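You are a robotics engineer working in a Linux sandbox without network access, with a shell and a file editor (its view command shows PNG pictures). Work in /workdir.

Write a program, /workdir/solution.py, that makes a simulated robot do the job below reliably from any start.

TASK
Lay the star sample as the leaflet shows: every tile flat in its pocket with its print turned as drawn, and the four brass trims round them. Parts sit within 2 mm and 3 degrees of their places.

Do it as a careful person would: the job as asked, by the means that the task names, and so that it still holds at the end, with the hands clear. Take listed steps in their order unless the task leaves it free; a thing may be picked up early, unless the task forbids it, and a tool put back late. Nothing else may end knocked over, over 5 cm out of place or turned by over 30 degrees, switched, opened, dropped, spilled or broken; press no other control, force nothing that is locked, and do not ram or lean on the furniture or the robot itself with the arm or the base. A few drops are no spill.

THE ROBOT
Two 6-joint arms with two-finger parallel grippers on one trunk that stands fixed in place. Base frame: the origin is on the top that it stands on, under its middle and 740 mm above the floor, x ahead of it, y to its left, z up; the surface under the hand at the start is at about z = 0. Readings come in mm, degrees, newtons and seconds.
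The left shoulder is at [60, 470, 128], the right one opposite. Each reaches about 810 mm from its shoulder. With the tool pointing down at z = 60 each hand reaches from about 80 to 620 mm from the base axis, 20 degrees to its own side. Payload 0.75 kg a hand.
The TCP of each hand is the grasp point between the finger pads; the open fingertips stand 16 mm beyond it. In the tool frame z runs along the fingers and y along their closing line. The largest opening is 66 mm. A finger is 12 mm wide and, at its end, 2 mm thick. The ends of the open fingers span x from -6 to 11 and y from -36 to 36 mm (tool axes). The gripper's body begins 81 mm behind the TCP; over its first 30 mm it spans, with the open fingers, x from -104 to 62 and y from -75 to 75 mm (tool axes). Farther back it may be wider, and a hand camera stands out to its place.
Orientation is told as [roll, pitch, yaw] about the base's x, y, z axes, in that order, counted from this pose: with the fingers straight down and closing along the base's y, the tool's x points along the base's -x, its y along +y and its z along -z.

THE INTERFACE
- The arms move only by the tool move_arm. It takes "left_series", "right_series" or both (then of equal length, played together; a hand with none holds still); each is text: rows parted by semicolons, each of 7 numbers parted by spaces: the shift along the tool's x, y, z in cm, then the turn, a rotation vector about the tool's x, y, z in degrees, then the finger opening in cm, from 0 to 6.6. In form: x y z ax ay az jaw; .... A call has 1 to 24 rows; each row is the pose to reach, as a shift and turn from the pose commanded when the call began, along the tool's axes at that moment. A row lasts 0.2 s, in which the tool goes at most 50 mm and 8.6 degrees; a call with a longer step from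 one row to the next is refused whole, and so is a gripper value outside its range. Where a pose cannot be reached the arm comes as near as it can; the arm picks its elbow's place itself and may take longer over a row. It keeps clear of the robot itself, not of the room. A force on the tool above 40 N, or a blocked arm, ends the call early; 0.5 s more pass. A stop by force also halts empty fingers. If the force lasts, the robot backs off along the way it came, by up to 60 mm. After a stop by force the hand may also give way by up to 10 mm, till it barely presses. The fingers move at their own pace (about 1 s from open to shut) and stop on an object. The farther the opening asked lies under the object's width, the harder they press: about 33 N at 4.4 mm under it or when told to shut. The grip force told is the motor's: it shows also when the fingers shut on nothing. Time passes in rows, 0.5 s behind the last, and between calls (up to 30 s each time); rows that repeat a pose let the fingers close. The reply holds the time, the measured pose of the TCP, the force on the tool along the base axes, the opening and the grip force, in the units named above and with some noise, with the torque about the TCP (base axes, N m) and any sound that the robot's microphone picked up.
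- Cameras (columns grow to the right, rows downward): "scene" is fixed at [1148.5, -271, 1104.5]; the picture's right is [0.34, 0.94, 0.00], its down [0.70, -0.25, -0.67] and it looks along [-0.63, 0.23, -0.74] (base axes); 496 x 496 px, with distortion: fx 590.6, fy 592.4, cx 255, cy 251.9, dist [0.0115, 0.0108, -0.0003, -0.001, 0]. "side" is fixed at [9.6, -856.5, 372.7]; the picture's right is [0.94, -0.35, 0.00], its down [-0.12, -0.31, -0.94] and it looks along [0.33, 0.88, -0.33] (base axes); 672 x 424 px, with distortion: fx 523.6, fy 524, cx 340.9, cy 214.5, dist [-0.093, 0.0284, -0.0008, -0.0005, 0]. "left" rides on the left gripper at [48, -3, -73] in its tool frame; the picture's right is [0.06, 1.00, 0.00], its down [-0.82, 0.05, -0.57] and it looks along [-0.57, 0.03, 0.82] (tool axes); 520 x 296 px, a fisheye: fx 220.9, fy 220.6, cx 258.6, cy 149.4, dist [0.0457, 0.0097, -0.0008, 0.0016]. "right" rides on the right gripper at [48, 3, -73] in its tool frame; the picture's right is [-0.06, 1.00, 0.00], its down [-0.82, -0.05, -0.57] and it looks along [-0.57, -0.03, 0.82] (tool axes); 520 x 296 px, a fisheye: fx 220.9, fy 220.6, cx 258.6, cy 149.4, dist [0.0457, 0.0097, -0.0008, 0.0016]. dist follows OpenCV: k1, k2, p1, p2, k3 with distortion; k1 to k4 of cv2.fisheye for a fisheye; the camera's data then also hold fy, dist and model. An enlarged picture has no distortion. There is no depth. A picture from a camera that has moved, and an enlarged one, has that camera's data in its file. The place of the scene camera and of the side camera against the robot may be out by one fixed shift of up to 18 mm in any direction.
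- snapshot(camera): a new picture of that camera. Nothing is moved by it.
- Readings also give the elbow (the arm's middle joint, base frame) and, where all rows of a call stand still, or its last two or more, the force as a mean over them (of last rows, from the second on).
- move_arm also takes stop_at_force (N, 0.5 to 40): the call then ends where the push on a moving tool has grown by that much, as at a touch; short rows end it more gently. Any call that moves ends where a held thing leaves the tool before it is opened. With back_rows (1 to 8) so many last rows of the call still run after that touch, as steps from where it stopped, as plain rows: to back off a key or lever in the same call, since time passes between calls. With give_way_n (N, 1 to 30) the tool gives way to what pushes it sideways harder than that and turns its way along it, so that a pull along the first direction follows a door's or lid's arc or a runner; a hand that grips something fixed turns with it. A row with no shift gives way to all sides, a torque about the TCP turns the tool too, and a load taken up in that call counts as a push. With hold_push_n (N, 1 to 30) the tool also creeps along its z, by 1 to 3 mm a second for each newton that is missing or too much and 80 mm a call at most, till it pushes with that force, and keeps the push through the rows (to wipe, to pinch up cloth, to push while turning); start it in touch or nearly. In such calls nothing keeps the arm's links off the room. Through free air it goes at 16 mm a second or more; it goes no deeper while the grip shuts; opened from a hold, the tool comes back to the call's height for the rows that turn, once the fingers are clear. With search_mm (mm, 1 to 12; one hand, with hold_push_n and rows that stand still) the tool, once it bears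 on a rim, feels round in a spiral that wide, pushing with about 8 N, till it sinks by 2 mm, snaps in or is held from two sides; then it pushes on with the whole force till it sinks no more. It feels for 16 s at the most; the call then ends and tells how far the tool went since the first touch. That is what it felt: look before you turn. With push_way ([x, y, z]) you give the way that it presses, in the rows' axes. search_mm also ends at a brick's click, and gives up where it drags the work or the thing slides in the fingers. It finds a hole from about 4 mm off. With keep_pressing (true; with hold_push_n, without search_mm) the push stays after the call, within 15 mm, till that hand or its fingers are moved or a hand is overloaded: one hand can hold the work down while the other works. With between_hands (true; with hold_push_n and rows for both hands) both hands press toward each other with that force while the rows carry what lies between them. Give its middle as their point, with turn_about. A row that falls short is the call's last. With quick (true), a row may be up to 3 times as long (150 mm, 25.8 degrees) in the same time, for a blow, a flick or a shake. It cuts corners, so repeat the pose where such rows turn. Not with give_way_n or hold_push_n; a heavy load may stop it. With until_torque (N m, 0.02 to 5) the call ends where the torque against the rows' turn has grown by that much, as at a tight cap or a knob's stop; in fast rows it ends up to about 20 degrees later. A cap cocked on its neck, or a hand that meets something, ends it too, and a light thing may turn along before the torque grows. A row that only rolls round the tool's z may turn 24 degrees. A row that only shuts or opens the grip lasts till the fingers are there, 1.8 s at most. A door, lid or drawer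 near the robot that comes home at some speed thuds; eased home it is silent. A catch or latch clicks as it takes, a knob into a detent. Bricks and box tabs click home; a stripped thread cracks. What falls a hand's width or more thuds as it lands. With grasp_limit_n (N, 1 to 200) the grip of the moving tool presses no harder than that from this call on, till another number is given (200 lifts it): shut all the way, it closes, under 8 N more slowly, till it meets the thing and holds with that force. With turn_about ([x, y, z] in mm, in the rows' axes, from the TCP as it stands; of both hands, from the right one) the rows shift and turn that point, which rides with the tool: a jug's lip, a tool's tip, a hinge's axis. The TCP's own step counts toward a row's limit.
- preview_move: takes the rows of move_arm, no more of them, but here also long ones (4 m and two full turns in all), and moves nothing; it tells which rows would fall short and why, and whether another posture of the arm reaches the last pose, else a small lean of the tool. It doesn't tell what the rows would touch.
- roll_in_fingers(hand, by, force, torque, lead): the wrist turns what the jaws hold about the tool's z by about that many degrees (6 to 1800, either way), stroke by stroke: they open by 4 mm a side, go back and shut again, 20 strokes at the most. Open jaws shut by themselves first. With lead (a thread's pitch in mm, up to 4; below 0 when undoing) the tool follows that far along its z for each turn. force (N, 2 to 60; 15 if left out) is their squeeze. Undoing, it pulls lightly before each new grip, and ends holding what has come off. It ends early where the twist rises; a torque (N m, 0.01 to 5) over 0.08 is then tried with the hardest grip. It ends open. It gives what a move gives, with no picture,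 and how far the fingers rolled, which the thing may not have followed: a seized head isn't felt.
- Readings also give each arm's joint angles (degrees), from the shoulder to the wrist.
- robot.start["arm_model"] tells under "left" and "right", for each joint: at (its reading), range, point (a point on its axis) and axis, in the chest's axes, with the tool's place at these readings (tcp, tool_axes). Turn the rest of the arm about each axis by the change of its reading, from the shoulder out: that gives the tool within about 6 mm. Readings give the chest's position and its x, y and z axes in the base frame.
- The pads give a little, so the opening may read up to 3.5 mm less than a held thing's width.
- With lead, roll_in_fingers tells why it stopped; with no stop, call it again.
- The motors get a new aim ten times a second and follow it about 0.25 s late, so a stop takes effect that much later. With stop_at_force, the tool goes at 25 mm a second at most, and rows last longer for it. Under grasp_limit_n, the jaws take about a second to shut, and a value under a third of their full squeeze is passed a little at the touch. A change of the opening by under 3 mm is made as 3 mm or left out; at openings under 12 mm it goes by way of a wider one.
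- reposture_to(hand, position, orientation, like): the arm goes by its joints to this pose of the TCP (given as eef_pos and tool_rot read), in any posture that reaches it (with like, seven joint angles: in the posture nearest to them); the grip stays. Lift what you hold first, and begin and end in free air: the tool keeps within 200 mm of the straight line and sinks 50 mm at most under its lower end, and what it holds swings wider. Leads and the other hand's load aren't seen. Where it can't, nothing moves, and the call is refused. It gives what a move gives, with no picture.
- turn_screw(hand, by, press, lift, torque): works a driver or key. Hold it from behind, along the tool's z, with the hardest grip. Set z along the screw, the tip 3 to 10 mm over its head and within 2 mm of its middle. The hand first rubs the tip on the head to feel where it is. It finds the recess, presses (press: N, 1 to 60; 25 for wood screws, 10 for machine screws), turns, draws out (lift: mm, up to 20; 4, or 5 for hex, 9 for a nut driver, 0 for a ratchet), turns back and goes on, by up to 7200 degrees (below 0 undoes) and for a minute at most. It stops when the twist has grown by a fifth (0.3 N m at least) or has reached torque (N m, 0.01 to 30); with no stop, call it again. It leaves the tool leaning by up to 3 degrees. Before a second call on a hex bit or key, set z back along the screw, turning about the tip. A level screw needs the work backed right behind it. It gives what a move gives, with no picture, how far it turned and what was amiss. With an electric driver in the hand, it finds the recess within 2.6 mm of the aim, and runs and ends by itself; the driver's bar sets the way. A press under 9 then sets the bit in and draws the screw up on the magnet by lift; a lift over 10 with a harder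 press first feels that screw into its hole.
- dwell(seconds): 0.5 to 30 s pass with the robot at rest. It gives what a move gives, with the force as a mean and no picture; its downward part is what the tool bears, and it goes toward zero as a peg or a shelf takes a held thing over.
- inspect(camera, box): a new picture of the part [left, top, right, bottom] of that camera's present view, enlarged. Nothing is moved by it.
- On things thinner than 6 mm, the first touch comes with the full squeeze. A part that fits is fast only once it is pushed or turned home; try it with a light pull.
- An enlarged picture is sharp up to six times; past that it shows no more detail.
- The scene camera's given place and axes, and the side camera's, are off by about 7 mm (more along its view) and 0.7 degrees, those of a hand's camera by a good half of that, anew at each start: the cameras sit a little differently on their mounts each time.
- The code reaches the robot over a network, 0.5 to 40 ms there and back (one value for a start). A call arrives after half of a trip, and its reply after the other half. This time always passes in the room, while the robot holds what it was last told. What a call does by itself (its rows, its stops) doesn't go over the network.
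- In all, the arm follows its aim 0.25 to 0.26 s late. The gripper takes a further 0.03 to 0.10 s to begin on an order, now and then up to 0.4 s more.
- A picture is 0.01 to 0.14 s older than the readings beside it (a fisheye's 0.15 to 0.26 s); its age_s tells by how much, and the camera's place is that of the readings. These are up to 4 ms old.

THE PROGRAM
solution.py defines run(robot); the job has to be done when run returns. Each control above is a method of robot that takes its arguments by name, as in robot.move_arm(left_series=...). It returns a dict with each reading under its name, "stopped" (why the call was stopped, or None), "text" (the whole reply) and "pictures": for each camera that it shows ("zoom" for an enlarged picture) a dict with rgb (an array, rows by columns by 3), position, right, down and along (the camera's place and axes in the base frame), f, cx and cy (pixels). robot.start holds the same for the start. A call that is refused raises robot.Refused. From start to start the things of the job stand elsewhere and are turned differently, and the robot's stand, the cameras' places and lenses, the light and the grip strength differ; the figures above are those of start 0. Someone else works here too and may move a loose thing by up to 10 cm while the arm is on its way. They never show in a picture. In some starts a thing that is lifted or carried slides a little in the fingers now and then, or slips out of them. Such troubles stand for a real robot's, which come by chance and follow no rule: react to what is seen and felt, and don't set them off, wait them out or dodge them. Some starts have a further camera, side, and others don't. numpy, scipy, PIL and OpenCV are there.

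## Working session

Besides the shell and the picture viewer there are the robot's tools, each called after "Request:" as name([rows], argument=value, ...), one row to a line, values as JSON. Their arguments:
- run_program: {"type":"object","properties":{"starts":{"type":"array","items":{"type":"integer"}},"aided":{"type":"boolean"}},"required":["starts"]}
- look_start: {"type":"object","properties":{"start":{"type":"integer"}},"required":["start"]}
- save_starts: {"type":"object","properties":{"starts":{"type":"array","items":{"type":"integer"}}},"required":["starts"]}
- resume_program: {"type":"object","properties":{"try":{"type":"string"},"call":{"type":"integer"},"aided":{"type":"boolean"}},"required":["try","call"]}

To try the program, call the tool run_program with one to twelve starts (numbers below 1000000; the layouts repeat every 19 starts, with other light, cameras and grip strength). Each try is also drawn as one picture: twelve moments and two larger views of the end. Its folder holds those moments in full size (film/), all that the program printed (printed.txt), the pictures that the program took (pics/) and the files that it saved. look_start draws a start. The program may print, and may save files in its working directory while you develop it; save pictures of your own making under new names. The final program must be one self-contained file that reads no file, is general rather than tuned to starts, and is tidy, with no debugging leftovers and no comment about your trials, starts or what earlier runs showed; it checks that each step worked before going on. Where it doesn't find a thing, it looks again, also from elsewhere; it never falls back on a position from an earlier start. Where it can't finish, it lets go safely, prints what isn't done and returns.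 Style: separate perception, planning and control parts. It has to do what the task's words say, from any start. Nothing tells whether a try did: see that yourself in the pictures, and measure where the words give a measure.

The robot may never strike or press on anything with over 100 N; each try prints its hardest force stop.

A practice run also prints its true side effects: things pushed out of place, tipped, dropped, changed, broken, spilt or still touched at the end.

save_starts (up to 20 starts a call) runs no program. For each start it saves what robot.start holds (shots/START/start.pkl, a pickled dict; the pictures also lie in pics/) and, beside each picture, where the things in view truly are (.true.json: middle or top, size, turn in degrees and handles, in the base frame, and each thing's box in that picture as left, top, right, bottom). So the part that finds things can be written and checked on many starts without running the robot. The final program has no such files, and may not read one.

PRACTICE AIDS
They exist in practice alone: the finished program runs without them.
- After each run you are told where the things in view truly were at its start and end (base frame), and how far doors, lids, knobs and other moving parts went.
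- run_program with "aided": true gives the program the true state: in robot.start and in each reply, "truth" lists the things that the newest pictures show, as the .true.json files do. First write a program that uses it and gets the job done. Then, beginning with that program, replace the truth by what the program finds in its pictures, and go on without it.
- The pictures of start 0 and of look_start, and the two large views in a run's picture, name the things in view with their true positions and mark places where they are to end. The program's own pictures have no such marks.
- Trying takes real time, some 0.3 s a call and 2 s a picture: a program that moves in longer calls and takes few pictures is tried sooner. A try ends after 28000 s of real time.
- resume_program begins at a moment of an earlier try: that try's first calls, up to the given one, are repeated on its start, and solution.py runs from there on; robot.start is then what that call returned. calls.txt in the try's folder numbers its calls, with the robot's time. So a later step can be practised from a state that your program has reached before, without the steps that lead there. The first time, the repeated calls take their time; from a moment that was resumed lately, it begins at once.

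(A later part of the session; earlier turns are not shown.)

View /workdir/view/s0_scene.png

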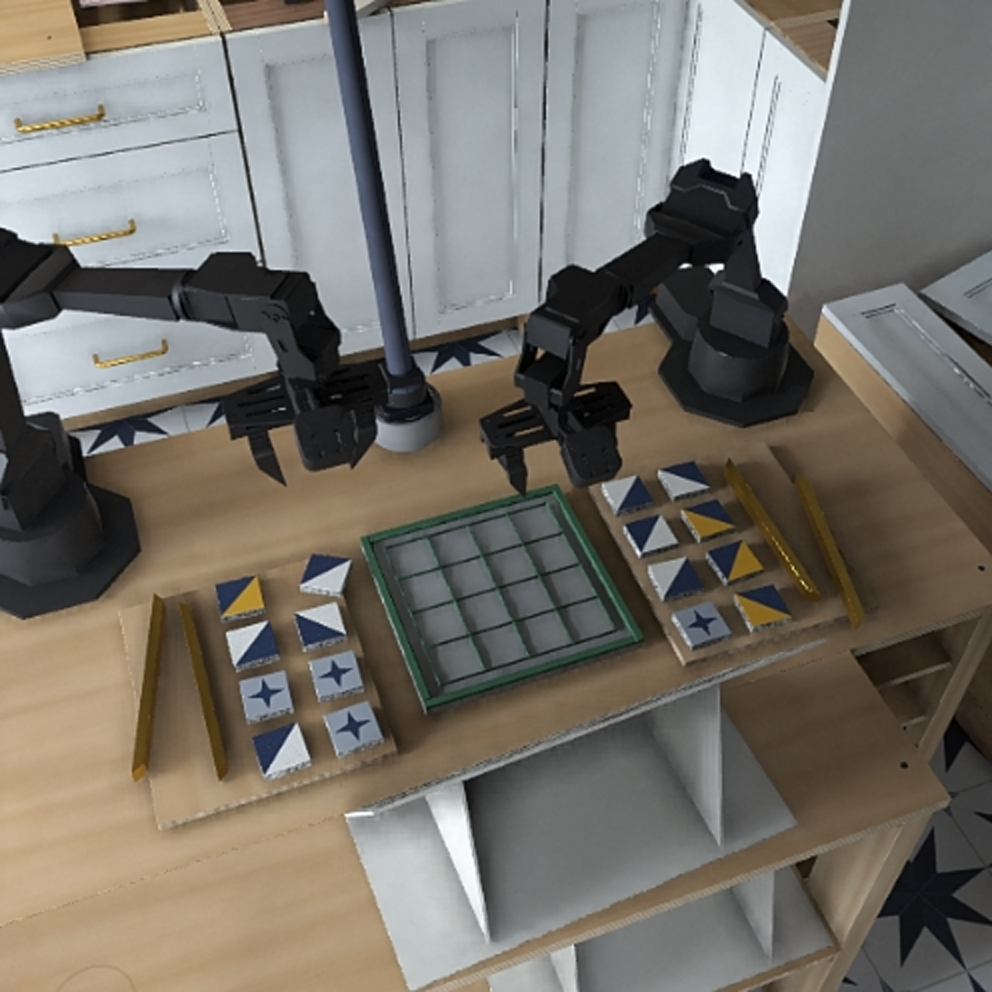

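View /workdir/view/s0_side.png

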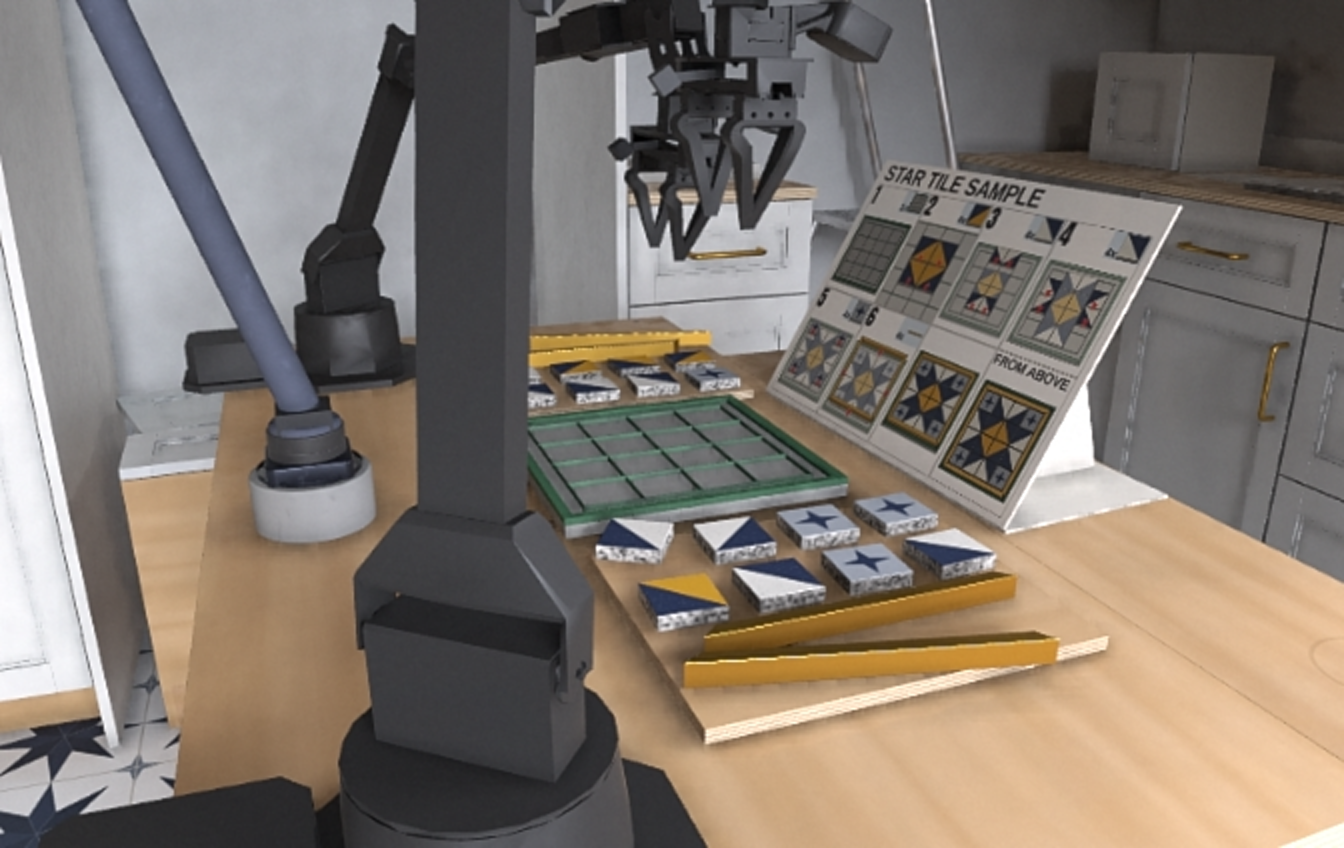

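View /workdir/view/s0_left.png

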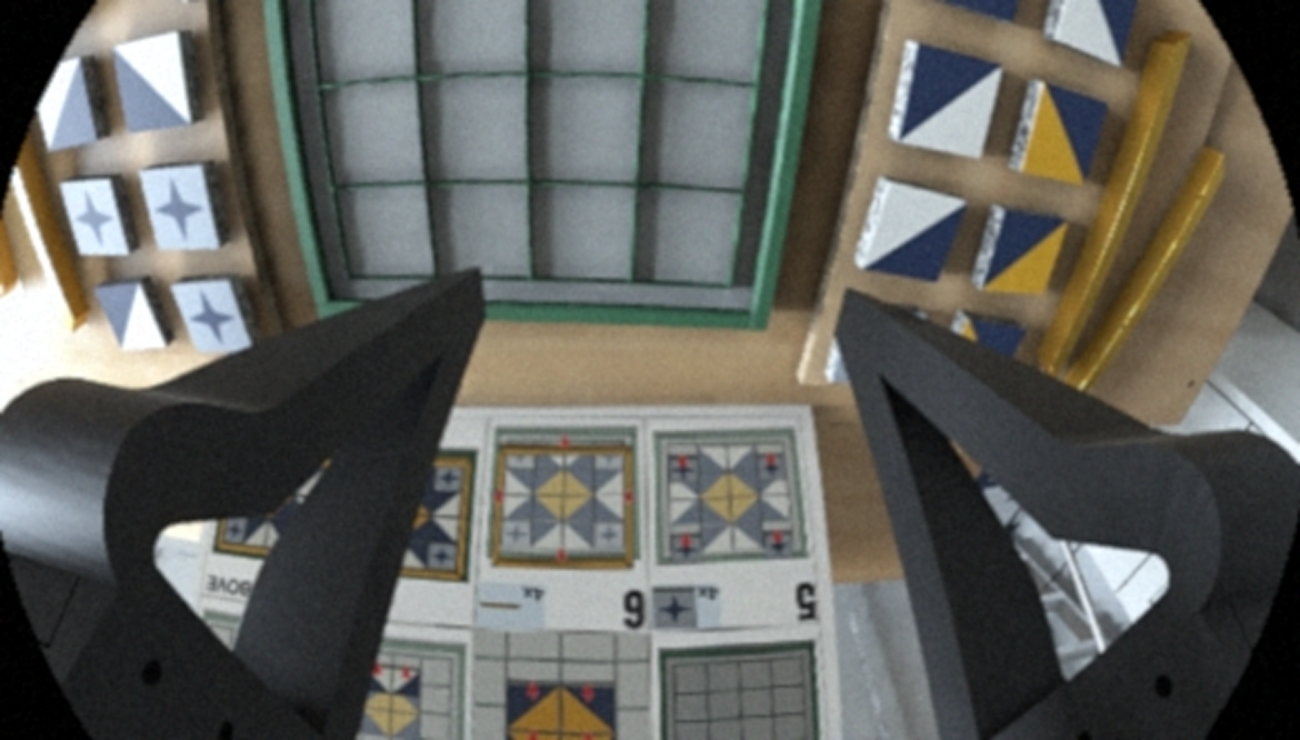

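View /workdir/view/scenes0.png

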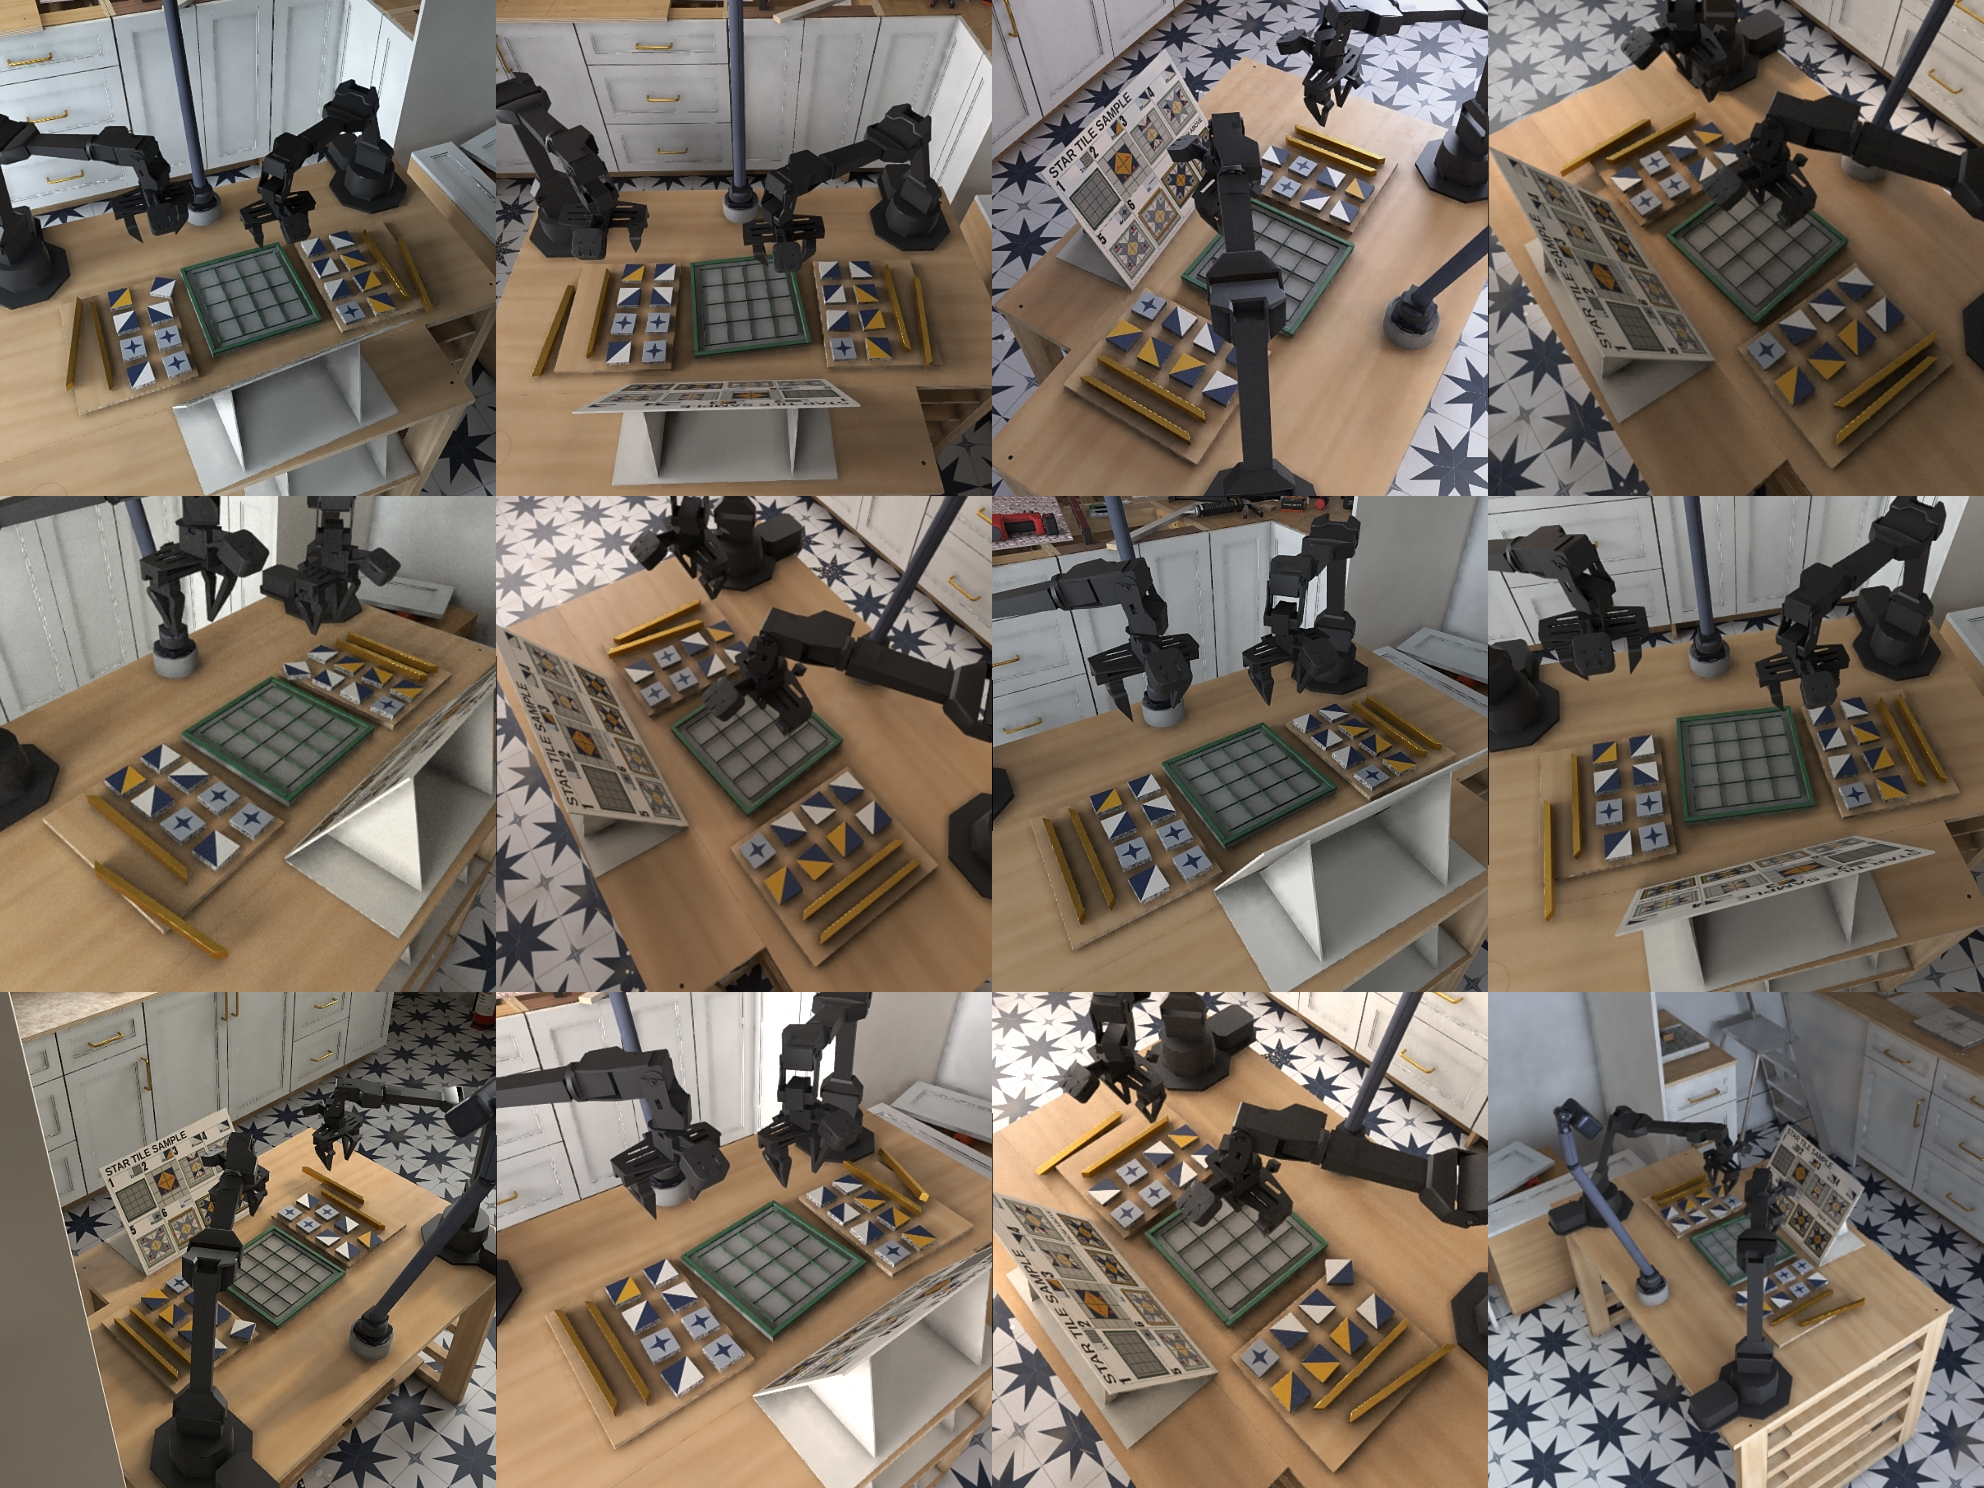

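View /workdir/view/scenes1.png

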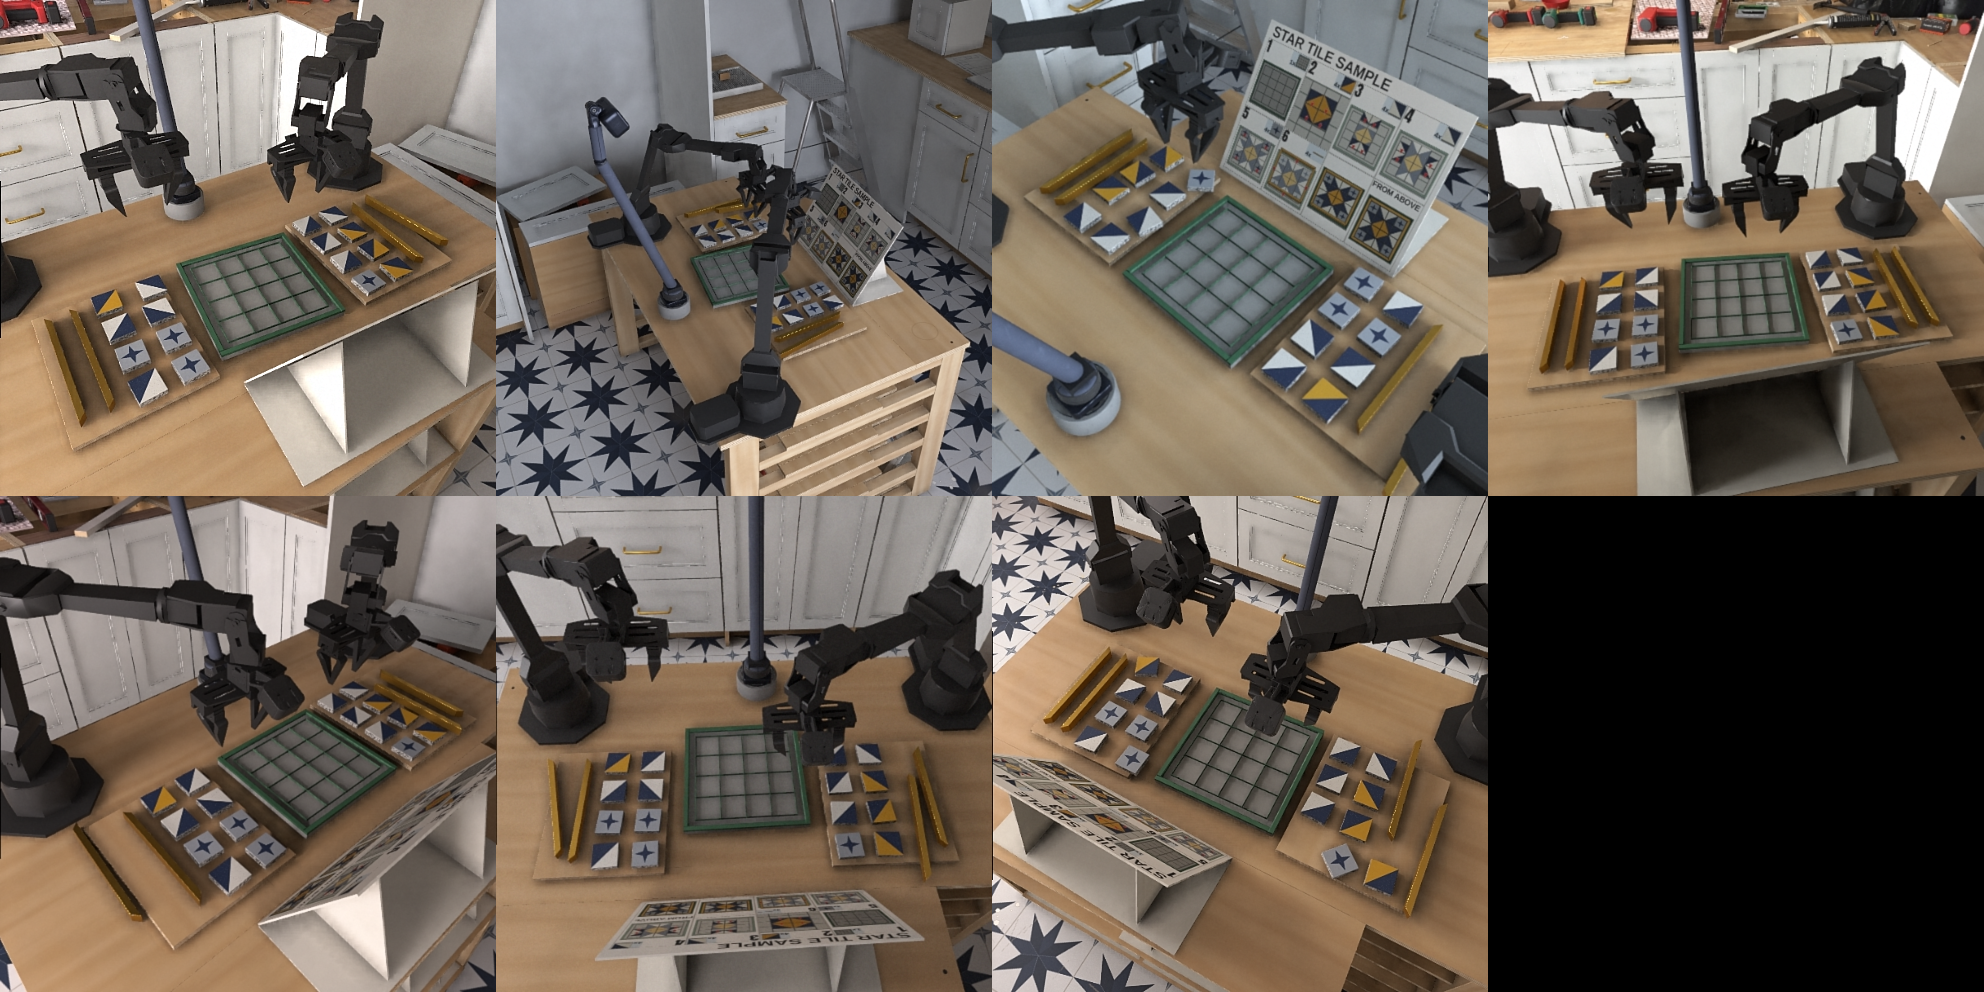

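```bash
cd /workdir; python3 -c "
import json,glob,pickle
for i in range(19):
    th={}
    for f in glob.glob(f'shots/{i}/pics/*.true.json'):
        for t in json.load(open(f))['things']:
            th[(t['name'],tuple(t['centre']))]=t
    s=pickle.load(open(f'shots/{i}/start.pkl','rb'))
    print(i,len(th),list(s['pictures']),s['left_eef_pos'],s['right_eef_pos'],s['chest position'], s['arm_model']['left']['point'][0], s['pictures']['left']['f'], s['pictures']['left']['rgb'].shape)
    if i<3:
      for k,t in sorted(th.items()):
        print('   ',t['name'],t['centre'],t['size'],t['yaw'],t['tilt'], [k for k in t if k not in ('name','centre','size','yaw','tilt','box','foot_top_z')])
    else:
      for k,t in sorted(th.items()):
        if 'tile' not in t['name'] or 'grid' in t['name']: print('   ',t['name'],t['centre'],t['size'],t['yaw'],t['tilt'])
"
```

```text
0 16 ['scene', 'right', 'left', 'side'] [345.2, 70.2, 211.1] [309.1, -171.0, 273.9] [0.0, 0.0, 128.0] [60.0, 470.0, -48.0] 220.9 (296, 520, 3)
    centre tile [232.0, -270.0, 18.0] [50.0, 50.0, 12.0] 177.0 0 []
    centre tile [310.0, 299.0, 18.0] [50.0, 50.0, 12.0] 91.0 0 []
    centre tile [382.0, 297.0, 18.0] [50.0, 50.0, 12.0] -177.0 0 []
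    centre tile [454.0, 296.0, 18.0] [50.0, 50.0, 12.0] 87.0 0 []
    corner tile [376.0, -270.0, 18.0] [50.0, 50.0, 12.0] 87.0 0 []
    corner tile [376.0, -192.0, 18.0] [50.0, 50.0, 12.0] 178.0 0 []
    corner tile [448.0, -192.0, 18.0] [50.0, 50.0, 12.0] 92.0 0 []
    corner tile [453.0, 218.0, 18.0] [50.0, 50.0, 12.0] 1.0 0 []
    point tile [232.0, -167.0, 18.0] [50.0, 50.0, 12.0] -30.0 0 []
    point tile [237.0, 222.0, 18.0] [50.0, 50.0, 12.0] 179.0 0 []
    point tile [238.0, 300.0, 18.0] [50.0, 50.0, 12.0] -91.0 0 []
    point tile [304.0, -270.0, 18.0] [50.0, 50.0, 12.0] 180.0 0 []
    point tile [304.0, -192.0, 18.0] [50.0, 50.0, 12.0] 89.0 0 []
    point tile [309.0, 221.0, 18.0] [50.0, 50.0, 12.0] 0.0 0 []
    point tile [381.0, 219.0, 18.0] [50.0, 50.0, 12.0] 176.0 0 []
    tile setting grid [318.0, 17.0, 10.0] [260.0, 260.0, 20.0] -90.0 0 []
1 16 ['scene', 'right', 'left', 'side'] [342.0, 85.2, 210.4] [343.0, -239.3, 253.4] [-0.1, -0.0, 127.9] [60.0, 470.0, -48.0] 220.9 (296, 520, 3)
    centre tile [232.0, -270.0, 18.0] [50.0, 50.0, 12.0] 177.0 0 []
    centre tile [306.0, 301.0, 18.0] [50.0, 50.0, 12.0] 93.0 0 []
    centre tile [378.0, 301.0, 18.0] [50.0, 50.0, 12.0] -176.0 0 []
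    centre tile [450.0, 302.0, 18.0] [50.0, 50.0, 12.0] 88.0 0 []
    corner tile [376.0, -270.0, 18.0] [50.0, 50.0, 12.0] 87.0 0 []
    corner tile [376.0, -192.0, 18.0] [50.0, 50.0, 12.0] 178.0 0 []
    corner tile [448.0, -192.0, 18.0] [50.0, 50.0, 12.0] 92.0 0 []
    corner tile [451.0, 224.0, 18.0] [50.0, 50.0, 12.0] 2.0 0 []
    point tile [232.0, -192.0, 18.0] [50.0, 50.0, 12.0] 0.0 0 []
    point tile [234.0, 301.0, 18.0] [50.0, 50.0, 12.0] -90.0 0 []
    point tile [235.0, 223.0, 18.0] [50.0, 50.0, 12.0] -180.0 0 []
    point tile [304.0, -270.0, 18.0] [50.0, 50.0, 12.0] 180.0 0 []
    point tile [304.0, -192.0, 18.0] [50.0, 50.0, 12.0] 89.0 0 []
    point tile [307.0, 223.0, 18.0] [50.0, 50.0, 12.0] 1.0 0 []
    point tile [379.0, 223.0, 18.0] [50.0, 50.0, 12.0] 177.0 0 []
    tile setting grid [317.0, 12.0, 10.0] [260.0, 260.0, 20.0] -84.0 0 []
2 16 ['scene', 'right', 'left', 'side'] [341.8, 85.3, 210.8] [294.5, -195.9, 272.3] [0.2, -0.1, 128.1] [60.0, 470.0, -48.0] 220.9 (296, 520, 3)
    centre tile [232.0, -270.0, 18.0] [50.0, 50.0, 12.0] 177.0 0 []
    centre tile [308.0, 303.0, 18.0] [50.0, 50.0, 12.0] 93.0 0 []
    centre tile [380.0, 303.0, 18.0] [50.0, 50.0, 12.0] -176.0 0 []
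    centre tile [452.0, 303.0, 18.0] [50.0, 50.0, 12.0] 88.0 0 []
    corner tile [376.0, -270.0, 18.0] [50.0, 50.0, 12.0] 87.0 0 []
    corner tile [376.0, -192.0, 18.0] [50.0, 50.0, 12.0] 178.0 0 []
    corner tile [448.0, -192.0, 18.0] [50.0, 50.0, 12.0] 92.0 0 []
    corner tile [452.0, 225.0, 18.0] [50.0, 50.0, 12.0] 2.0 0 []
    point tile [232.0, -192.0, 18.0] [50.0, 50.0, 12.0] 0.0 0 []
    point tile [236.0, 225.0, 18.0] [50.0, 50.0, 12.0] -180.0 0 []
    point tile [236.0, 303.0, 18.0] [50.0, 50.0, 12.0] -90.0 0 []
    point tile [304.0, -270.0, 18.0] [50.0, 50.0, 12.0] 180.0 0 []
    point tile [304.0, -192.0, 18.0] [50.0, 50.0, 12.0] 89.0 0 []
    point tile [308.0, 225.0, 18.0] [50.0, 50.0, 12.0] 1.0 0 []
    point tile [380.0, 225.0, 18.0] [50.0, 50.0, 12.0] 177.0 0 []
    tile setting grid [307.0, 6.0, 10.0] [260.0, 260.0, 20.0] -91.0 0 []
3 16 ['scene', 'right', 'left', 'side'] [341.5, 86.0, 210.7] [306.2, -176.9, 266.3] [-0.1, -0.2, 128.0] [60.0, 470.0, -48.0] 220.9 (296, 520, 3)
    tile setting grid [316.0, 15.0, 10.0] [260.0, 260.0, 20.0] -84.0 0
4 16 ['scene', 'right', 'left', 'side'] [345.7, 67.3, 210.2] [296.1, -193.7, 292.0] [0.0, -0.1, 128.1] [60.0, 470.0, -48.0] 220.9 (296, 520, 3)
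    tile setting grid [335.0, -40.0, 10.0] [260.0, 260.0, 20.0] -90.0 0
5 16 ['scene', 'right', 'left', 'side'] [337.5, 102.1, 210.9] [297.3, -190.9, 255.4] [-0.0, 0.1, 128.0] [60.0, 470.0, -48.0] 220.9 (296, 520, 3)
    tile setting grid [317.0, 14.0, 10.0] [260.0, 260.0, 20.0] -83.0 0
6 16 ['scene', 'right', 'left', 'side'] [335.9, 107.7, 211.0] [329.8, -125.9, 261.8] [0.0, 0.0, 128.1] [60.0, 470.0, -48.0] 220.9 (296, 520, 3)
    tile setting grid [308.0, 50.0, 10.0] [260.0, 260.0, 20.0] -88.0 0
7 16 ['scene', 'right', 'left', 'side'] [333.5, 113.0, 211.5] [290.5, -202.8, 311.4] [-0.1, 0.1, 128.2] [60.0, 470.0, -48.0] 220.9 (296, 520, 3)
    tile setting grid [310.0, 9.0, 10.0] [260.0, 260.0, 20.0] -95.0 0
8 16 ['scene', 'right', 'left', 'side'] [336.7, 107.8, 249.7] [341.6, -240.2, 234.0] [-0.1, -0.0, 128.2] [60.0, 470.0, -48.0] 220.9 (296, 520, 3)
    tile setting grid [311.0, 5.0, 10.0] [260.0, 260.0, 20.0] -89.0 0
9 16 ['scene', 'right', 'left', 'side'] [334.1, 112.0, 212.7] [325.3, -137.5, 252.6] [-0.0, -0.1, 128.0] [60.0, 470.0, -48.0] 220.9 (296, 520, 3)
    tile setting grid [326.0, 56.0, 10.0] [260.0, 260.0, 20.0] -173.0 0
10 16 ['scene', 'right', 'left', 'side'] [344.0, 76.4, 210.5] [343.4, -238.5, 213.0] [-0.1, -0.0, 128.0] [60.0, 470.0, -48.0] 220.9 (296, 520, 3)
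    tile setting grid [320.0, 2.0, 10.0] [260.0, 260.0, 20.0] -91.0 0
11 16 ['scene', 'right', 'left', 'side'] [337.3, 101.7, 211.1] [320.2, -146.1, 211.6] [-0.0, 0.1, 128.1] [60.0, 470.0, -48.0] 220.9 (296, 520, 3)
    tile setting grid [347.0, 6.0, 10.0] [260.0, 260.0, 20.0] -92.0 0
12 16 ['scene', 'right', 'left', 'side'] [335.2, 108.2, 211.5] [302.9, -182.1, 268.0] [-0.1, -0.1, 128.0] [60.0, 470.0, -48.0] 220.9 (296, 520, 3)
    tile setting grid [340.0, 7.0, 10.0] [260.0, 260.0, 20.0] -96.0 0
13 16 ['scene', 'right', 'left', 'side'] [334.1, 111.7, 211.9] [334.1, -110.1, 248.5] [0.1, 0.2, 127.8] [60.0, 470.0, -48.0] 220.9 (296, 520, 3)
    tile setting grid [254.0, 59.0, 10.0] [260.0, 260.0, 20.0] 173.0 0
14 16 ['scene', 'right', 'left', 'side'] [337.0, 106.5, 232.1] [395.1, -470.6, 226.6] [0.0, 0.0, 127.9] [60.0, 470.0, -48.0] 220.9 (296, 520, 3)
    tile setting grid [319.0, 1.0, 10.0] [260.0, 260.0, 20.0] -92.0 0
15 16 ['scene', 'right', 'left', 'side'] [334.0, 112.9, 211.5] [333.8, -111.3, 250.8] [0.2, 0.1, 128.0] [60.0, 470.0, -48.0] 220.9 (296, 520, 3)
    tile setting grid [320.0, 61.0, 10.0] [260.0, 260.0, 20.0] -93.0 0
16 16 ['scene', 'right', 'left', 'side'] [350.2, 37.6, 210.4] [355.2, -218.5, 213.2] [0.2, 0.1, 128.2] [60.0, 470.0, -48.0] 220.9 (296, 520, 3)
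    tile setting grid [339.0, -33.0, 10.0] [260.0, 260.0, 20.0] -90.0 0
17 16 ['scene', 'right', 'left', 'side'] [344.9, 72.2, 211.6] [268.7, -231.3, 330.9] [-0.0, 0.0, 128.0] [60.0, 470.0, -48.0] 220.9 (296, 520, 3)
    tile setting grid [269.0, -42.0, 10.0] [260.0, 260.0, 20.0] -179.0 0
18 16 ['scene', 'right', 'left', 'side'] [336.5, 106.9, 211.8] [271.2, -97.3, 264.5] [-0.0, 0.1, 128.0] [60.0, 470.0, -48.0] 220.9 (296, 520, 3)
    tile setting grid [334.0, 26.0, 10.0] [260.0, 260.0, 20.0] -89.0 0
```

```bash
cd /workdir; cat > solution.py <<'EOF'
import numpy as np, cv2, json
def save(name, r, cam='zoom'):
    cv2.imwrite(name+'.png', r['pictures'][cam]['rgb'][:, :, ::-1])
def run(robot):
    print([k for k in dir(robot) if not k.startswith('_')])
    print(json.dumps(robot.start.get('truth')))
    r = robot.inspect(camera='side', box=[380, 70, 600, 270]); save('leaf_side', r)
    print(r['text'], {k: v for k, v in r['pictures']['zoom'].items() if k != 'rgb'}, r['pictures']['zoom']['rgb'].shape)
    r = robot.inspect(camera='side', box=[255, 180, 435, 280]); save('grid_side', r)
    r = robot.inspect(camera='side', box=[320, 270, 420, 370]); save('trim_side', r)
    r = robot.inspect(camera='left', box=[130, 150, 350, 296]); save('leaf_left', r)
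    print(r['text'], {k: v for k, v in r['pictures']['zoom'].items() if k != 'rgb'}, r['pictures']['zoom']['rgb'].shape)
    r = robot.inspect(camera='left', box=[100, 60, 180, 140]); save('grid_left', r)
    r = robot.inspect(camera='right', box=[230, 150, 390, 296]); save('leaf_right', r)
    r = robot.inspect(camera='scene', box=[170, 230, 330, 365]); save('grid_scene', r)
    r = robot.move_arm(left_series='0 0 0 0 0 0 6.6')
    print(r['text']); print(list(r.keys()), list(r['pictures']))
    r = robot.snapshot(camera='left')
    print(r['text']); print(list(r.keys()), list(r['pictures']))
    print(json.dumps(r.get('truth')))
EOF
```

```text
(no output)
```

Request:
run_program(starts=[0], aided=true)

```text
start 0: the program ran to its end; ended at 1 s after 9 calls; force stops 0; side effects: none; picture: runs/003_start0/film.png
truly, at the start (base frame, mm): tile setting grid middle [318.0, 17.0, 10.0], turned -90.0 degrees; point tile middle [237.0, 222.0, 18.0], turned 179.0 degrees; point tile middle [309.0, 221.0, 18.0], turned 0.0 degrees; point tile middle [381.0, 219.0, 18.0], turned 176.0 degrees; corner tile middle [453.0, 218.0, 18.0], turned 1.0 degrees; point tile middle [238.0, 300.0, 18.0], turned -91.0 degrees; centre tile middle [310.0, 299.0, 18.0], turned 91.0 degrees; centre tile middle [382.0, 297.0, 18.0], turned -177.0 degrees; centre tile middle [454.0, 296.0, 18.0], turned 87.0 degrees; point tile middle [232.0, -167.0, 18.0], turned -30.0 degrees; point tile middle [304.0, -192.0, 18.0], turned 89.0 degrees; corner tile middle [376.0, -192.0, 18.0], turned 178.0 degrees; corner tile middle [448.0, -192.0, 18.0], turned 92.0 degrees; centre tile middle [232.0, -270.0, 18.0], turned 177.0 degrees; point tile middle [304.0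, -270.0, 18.0], turned 180.0 degrees; corner tile middle [376.0, -270.0, 18.0], turned 87.0 degrees
truly, at the end (base frame, mm): tile setting grid middle [318.0, 17.0, 10.0], turned -90.0 degrees; point tile middle [237.0, 222.0, 18.0], turned 179.0 degrees; point tile middle [309.0, 221.0, 18.0], turned 0.0 degrees; point tile middle [381.0, 219.0, 18.0], turned 176.0 degrees; corner tile middle [453.0, 218.0, 18.0], turned 1.0 degrees; point tile middle [238.0, 300.0, 18.0], turned -91.0 degrees; centre tile middle [310.0, 299.0, 18.0], turned 91.0 degrees; centre tile middle [382.0, 297.0, 18.0], turned -177.0 degrees; centre tile middle [454.0, 296.0, 18.0], turned 87.0 degrees; point tile middle [232.0, -167.0, 18.0], turned -30.0 degrees; point tile middle [304.0, -192.0, 18.0], turned 89.0 degrees; corner tile middle [376.0, -192.0, 18.0], turned 178.0 degrees; corner tile middle [448.0, -192.0, 18.0], turned 92.0 degrees; centre tile middle [232.0, -270.0, 18.0], turned 177.0 degrees; point tile middle [304.0, -270.0, 18.0], turned 180.0 degrees; corner tile middle [376.0, -270.0, 18.0], turned 87.0 degrees
force', 'right_mean force', 'right_moment', 'right_grip_width', 'right_grasp_force', 'right_joint angles', 'right_elbow', "left joints allow a turn about the tool's z of", 'chest position', 'chest axes', 'truth', 'pictures'] []
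taken
['stopped', 'text', 'taken', 'truth', 'pictures'] ['left']
[{"name": "tile setting grid", "centre": [318.0, 17.0, 10.0], "size": [260.0, 260.0, 20.0], "yaw": -90.0, "tilt": 0, "foot_top_z": [0.0, 20.0]}, {"name": "point tile", "centre": [237.0, 222.0, 18.0], "size": [50.0, 50.0, 12.0], "yaw": 179.0, "tilt": 0, "foot_top_z": [12.0, 24.0]}, {"name": "point tile", "centre": [309.0, 221.0, 18.0], "size": [50.0, 50.0, 12.0], "yaw": 0.0, "tilt": 0, "foot_top_z": [12.0, 24.0]}, {"name": "point tile", "centre": [381.0, 219.0, 18.0], "size": [50.0, 50.0, 12.0], "yaw": 176.0, "tilt": 0, "foot_top_z": [12.0, 24.0]}, {"name": "corner tile", "centre": [453.0, 218.0, 18.0], "size": [50.0, 50.0, 12.0], "yaw": 1.0, "tilt": 0, "foot_top_z": [12.0, 24.0]}, {"name": "point tile", "centre": [238.0, 300.0, 18.0], "size": [50.0, 50.0, 12.0], "yaw": -91.0, "tilt": 0, "foot_top_z": [12.0, 24.0]}, {"name": "centre tile", "centre": [310.0, 299.0, 18.0], "size": [50.0, 50.0, 12.0], "yaw": 91.0, "tilt": 0, "foot_top_z": [12.0, 24.0]}, {"name": "centre tile", "centre": [382.0, 297.0, 18.0], "size": [50.0, 50.0, 12.0], "yaw": -177.0, "tilt": 0, "foot_top_z": [12.0, 24.0]}, {"name": "centre tile", "centre": [454.0, 296.0, 18.0], "size": [50.0, 50.0, 12.0], "yaw": 87.0, "tilt": 0, "foot_top_z": [12.0, 24.0]}, {"name": "point tile", "centre": [232.0, -167.0, 18.0], "size": [50.0, 50.0, 12.0], "yaw": -30.0, "tilt": 0, "foot_top_z": [12.0, 24.0]}, {"name": "point tile", "centre": [304.0, -192.0, 18.0], "size": [50.0, 50.0, 12.0], "yaw": 89.0, "tilt": 0, "foot_top_z": [12.0, 24.0]}, {"name": "corner tile", "centre": [376.0, -192.0, 18.0], "size": [50.0, 50.0, 12.0], "yaw": 178.0, "tilt": 0, "foot_top_z": [12.0, 24.0]}, {"name": "corner tile", "centre": [448.0, -192.0, 18.0], "size": [50.0, 50.0, 12.0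], "yaw": 92.0, "tilt": 0, "foot_top_z": [12.0, 24.0]}, {"name": "centre tile", "centre": [232.0, -270.0, 18.0], "size": [50.0, 50.0, 12.0], "yaw": 177.0, "tilt": 0, "foot_top_z": [12.0, 24.0]}, {"name": "point tile", "centre": [304.0, -270.0, 18.0], "size": [50.0, 50.0, 12.0], "yaw": 180.0, "tilt": 0, "foot_top_z": [12.0, 24.0]}, {"name": "corner tile", "centre": [376.0, -270.0, 18.0], "size": [50.0, 50.0, 12.0], "yaw": 87.0, "tilt": 0, "foot_top_z": [12.0, 24.0]}]
```

```bash
cd /workdir; ls -R runs/003_start0; cut -c1-600 runs/003_start0/printed.txt; cat runs/003_start0/calls.txt
```

```text
runs/003_start0:
calls.txt
film
film.png
grid_left.png
grid_scene.png
grid_side.png
leaf_left.png
leaf_right.png
leaf_side.png
pics
printed.txt
solution.py
trim_side.png

runs/003_start0/film:
00_0s.png
01_0s.png
02_0s.png
03_0s.png
04_0s.png
05_0s.png
06_1s.png
07_1s.png
08_1s.png
09_1s.png
10_1s.png
11_1s.png

runs/003_start0/pics:
000_left.json
000_left.png
000_right.json
000_right.png
000_scene.json
000_scene.png
000_side.json
000_side.png
001_zoom.json
001_zoom.png
002_zoom.json
002_zoom.png
003_zoom.json
003_zoom.png
004_zoom.json
004_zoom.png
005_zoom.json
005_zoom.png
006_zoom.json
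006_zoom.png
007_zoom.json
007_zoom.png
009_left.json
009_left.png
['Refused', 'start']
[{"name": "tile setting grid", "centre": [318.0, 17.0, 10.0], "size": [260.0, 260.0, 20.0], "yaw": -90.0, "tilt": 0, "foot_top_z": [0.0, 20.0]}, {"name": "point tile", "centre": [237.0, 222.0, 18.0], "size": [50.0, 50.0, 12.0], "yaw": 179.0, "tilt": 0, "foot_top_z": [12.0, 24.0]}, {"name": "point tile", "centre": [309.0, 221.0, 18.0], "size": [50.0, 50.0, 12.0], "yaw": 0.0, "tilt": 0, "foot_top_z": [12.0, 24.0]}, {"name": "point tile", "centre": [381.0, 219.0, 18.0], "size": [50.0, 50.0, 12.0], "yaw": 176.0, "tilt": 0, "foot_top_z": [12.0, 24.0]}, {"name": "corner tile", "centre": [453.0, 218.
2.06 times; it has an f, cx and cy of its own {'position': array([   9.6, -856.5,  372.7]), 'right': array([ 0.9361, -0.3518,  0.    ]), 'down': array([-0.1176, -0.3128, -0.9425]), 'along': array([ 0.3316,  0.8823, -0.3341]), 'f': 1076.8, 'cx': 21.3, 'cy': 305.2, 'age_s': 0.098} (422, 672, 3)
1.88 times; it has an f, cx and cy of its own {'position': array([298.4,  66.3, 285.9]), 'right': array([-0.0512,  0.9985,  0.0205]), 'down': array([0.8248, 0.0307, 0.5645]), 'along': array([ 0.563 ,  0.0459, -0.8252]), 'f': 414.5, 'cx': 311.4, 'cy': 81.5, 'age_s': 0.228} (520, 520, 3)
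t: 0.9
left_eef_pos: [344.6, 70.3, 210.9]
left_tool_rot: [1.0, 1.0, -0.5]
left_contact_force: [-0.8, 0.7, -1.2]
left_mean force: [-0.97, 0.93, -0.6]
left_moment: [0.0, -0.04, 0.02]
left_grip_width: 65.9
left_grasp_force: 0.0
left_joint angles: [54.5, 29.6, 0.0, 50.5, 0.3, 101.2, 54.0]
left_elbow: [175.9, 306.9, 358.9]
right_eef_pos: [309.3, -171.1, 273.9]
right_tool_rot: [-0.9, 0.6, 0.2]
right_contact_force: [-0.4, -0.7, -0.9]
right_mean force: [-0.82, -1.11, -0.55]
right_moment: [0.03, -0.02, 0.03]
right_grip_width: 65.9
right_grasp_force: 0.1
right_joint angles: [50.2, 7.5, 0.0, 71.8, -0.1, 101.8, 50.0]
right_elbow: [122.8, -394.9, 418.0]
left joints allow a turn about the tool's z of: [230.0, -120.0]
chest position: [0.0, 0.0, 128.0]
chest axes: [[1.0, 0.0, 0.0], [0.0, 1.0, 0.0], [0.0, 0.0, 1.0]]
['stopped', 'text', 't', 'left_eef_pos', 'left_tool_rot', 'left_contact_force', 'left_mean force', 'left_moment', 'left_grip_width', 'left_grasp_force', 'left_joint angles', 'left_elbow', 'right_eef_pos', 'right_tool_rot', 'right_contact_force', 'right_mean force', 'right_moment', 'right_grip_width', 'right_grasp_force', 'right_joint angles', 'right_elbow', "left joints allow a turn about the tool's z of", 'chest position', 'chest axes', 'truth', 'pictures'] []
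taken
['stopped', 'text', 'taken', 'truth', 'pictures'] ['left']
[{"name": "tile setting grid", "centre": [318.0, 17.0, 10.0], "size": [260.0, 260.0, 20.0], "yaw": -90.0, "tilt": 0, "foot_top_z": [0.0, 20.0]}, {"name": "point tile", "centre": [237.0, 222.0, 18.0], "size": [50.0, 50.0, 12.0], "yaw": 179.0, "tilt": 0, "foot_top_z": [12.0, 24.0]}, {"name": "point tile", "centre": [309.0, 221.0, 18.0], "size": [50.0, 50.0, 12.0], "yaw": 0.0, "tilt": 0, "foot_top_z": [12.0, 24.0]}, {"name": "point tile", "centre": [381.0, 219.0, 18.0], "size": [50.0, 50.0, 12.0], "yaw": 176.0, "tilt": 0, "foot_top_z": [12.0, 24.0]}, {"name": "corner tile", "centre": [453.0, 218.
1 0.0 s inspect
2 0.0 s inspect
3 0.1 s inspect
4 0.1 s inspect
5 0.1 s inspect
6 0.1 s inspect
7 0.1 s inspect
8 0.9 s move_arm
9 0.9 s snapshot
```

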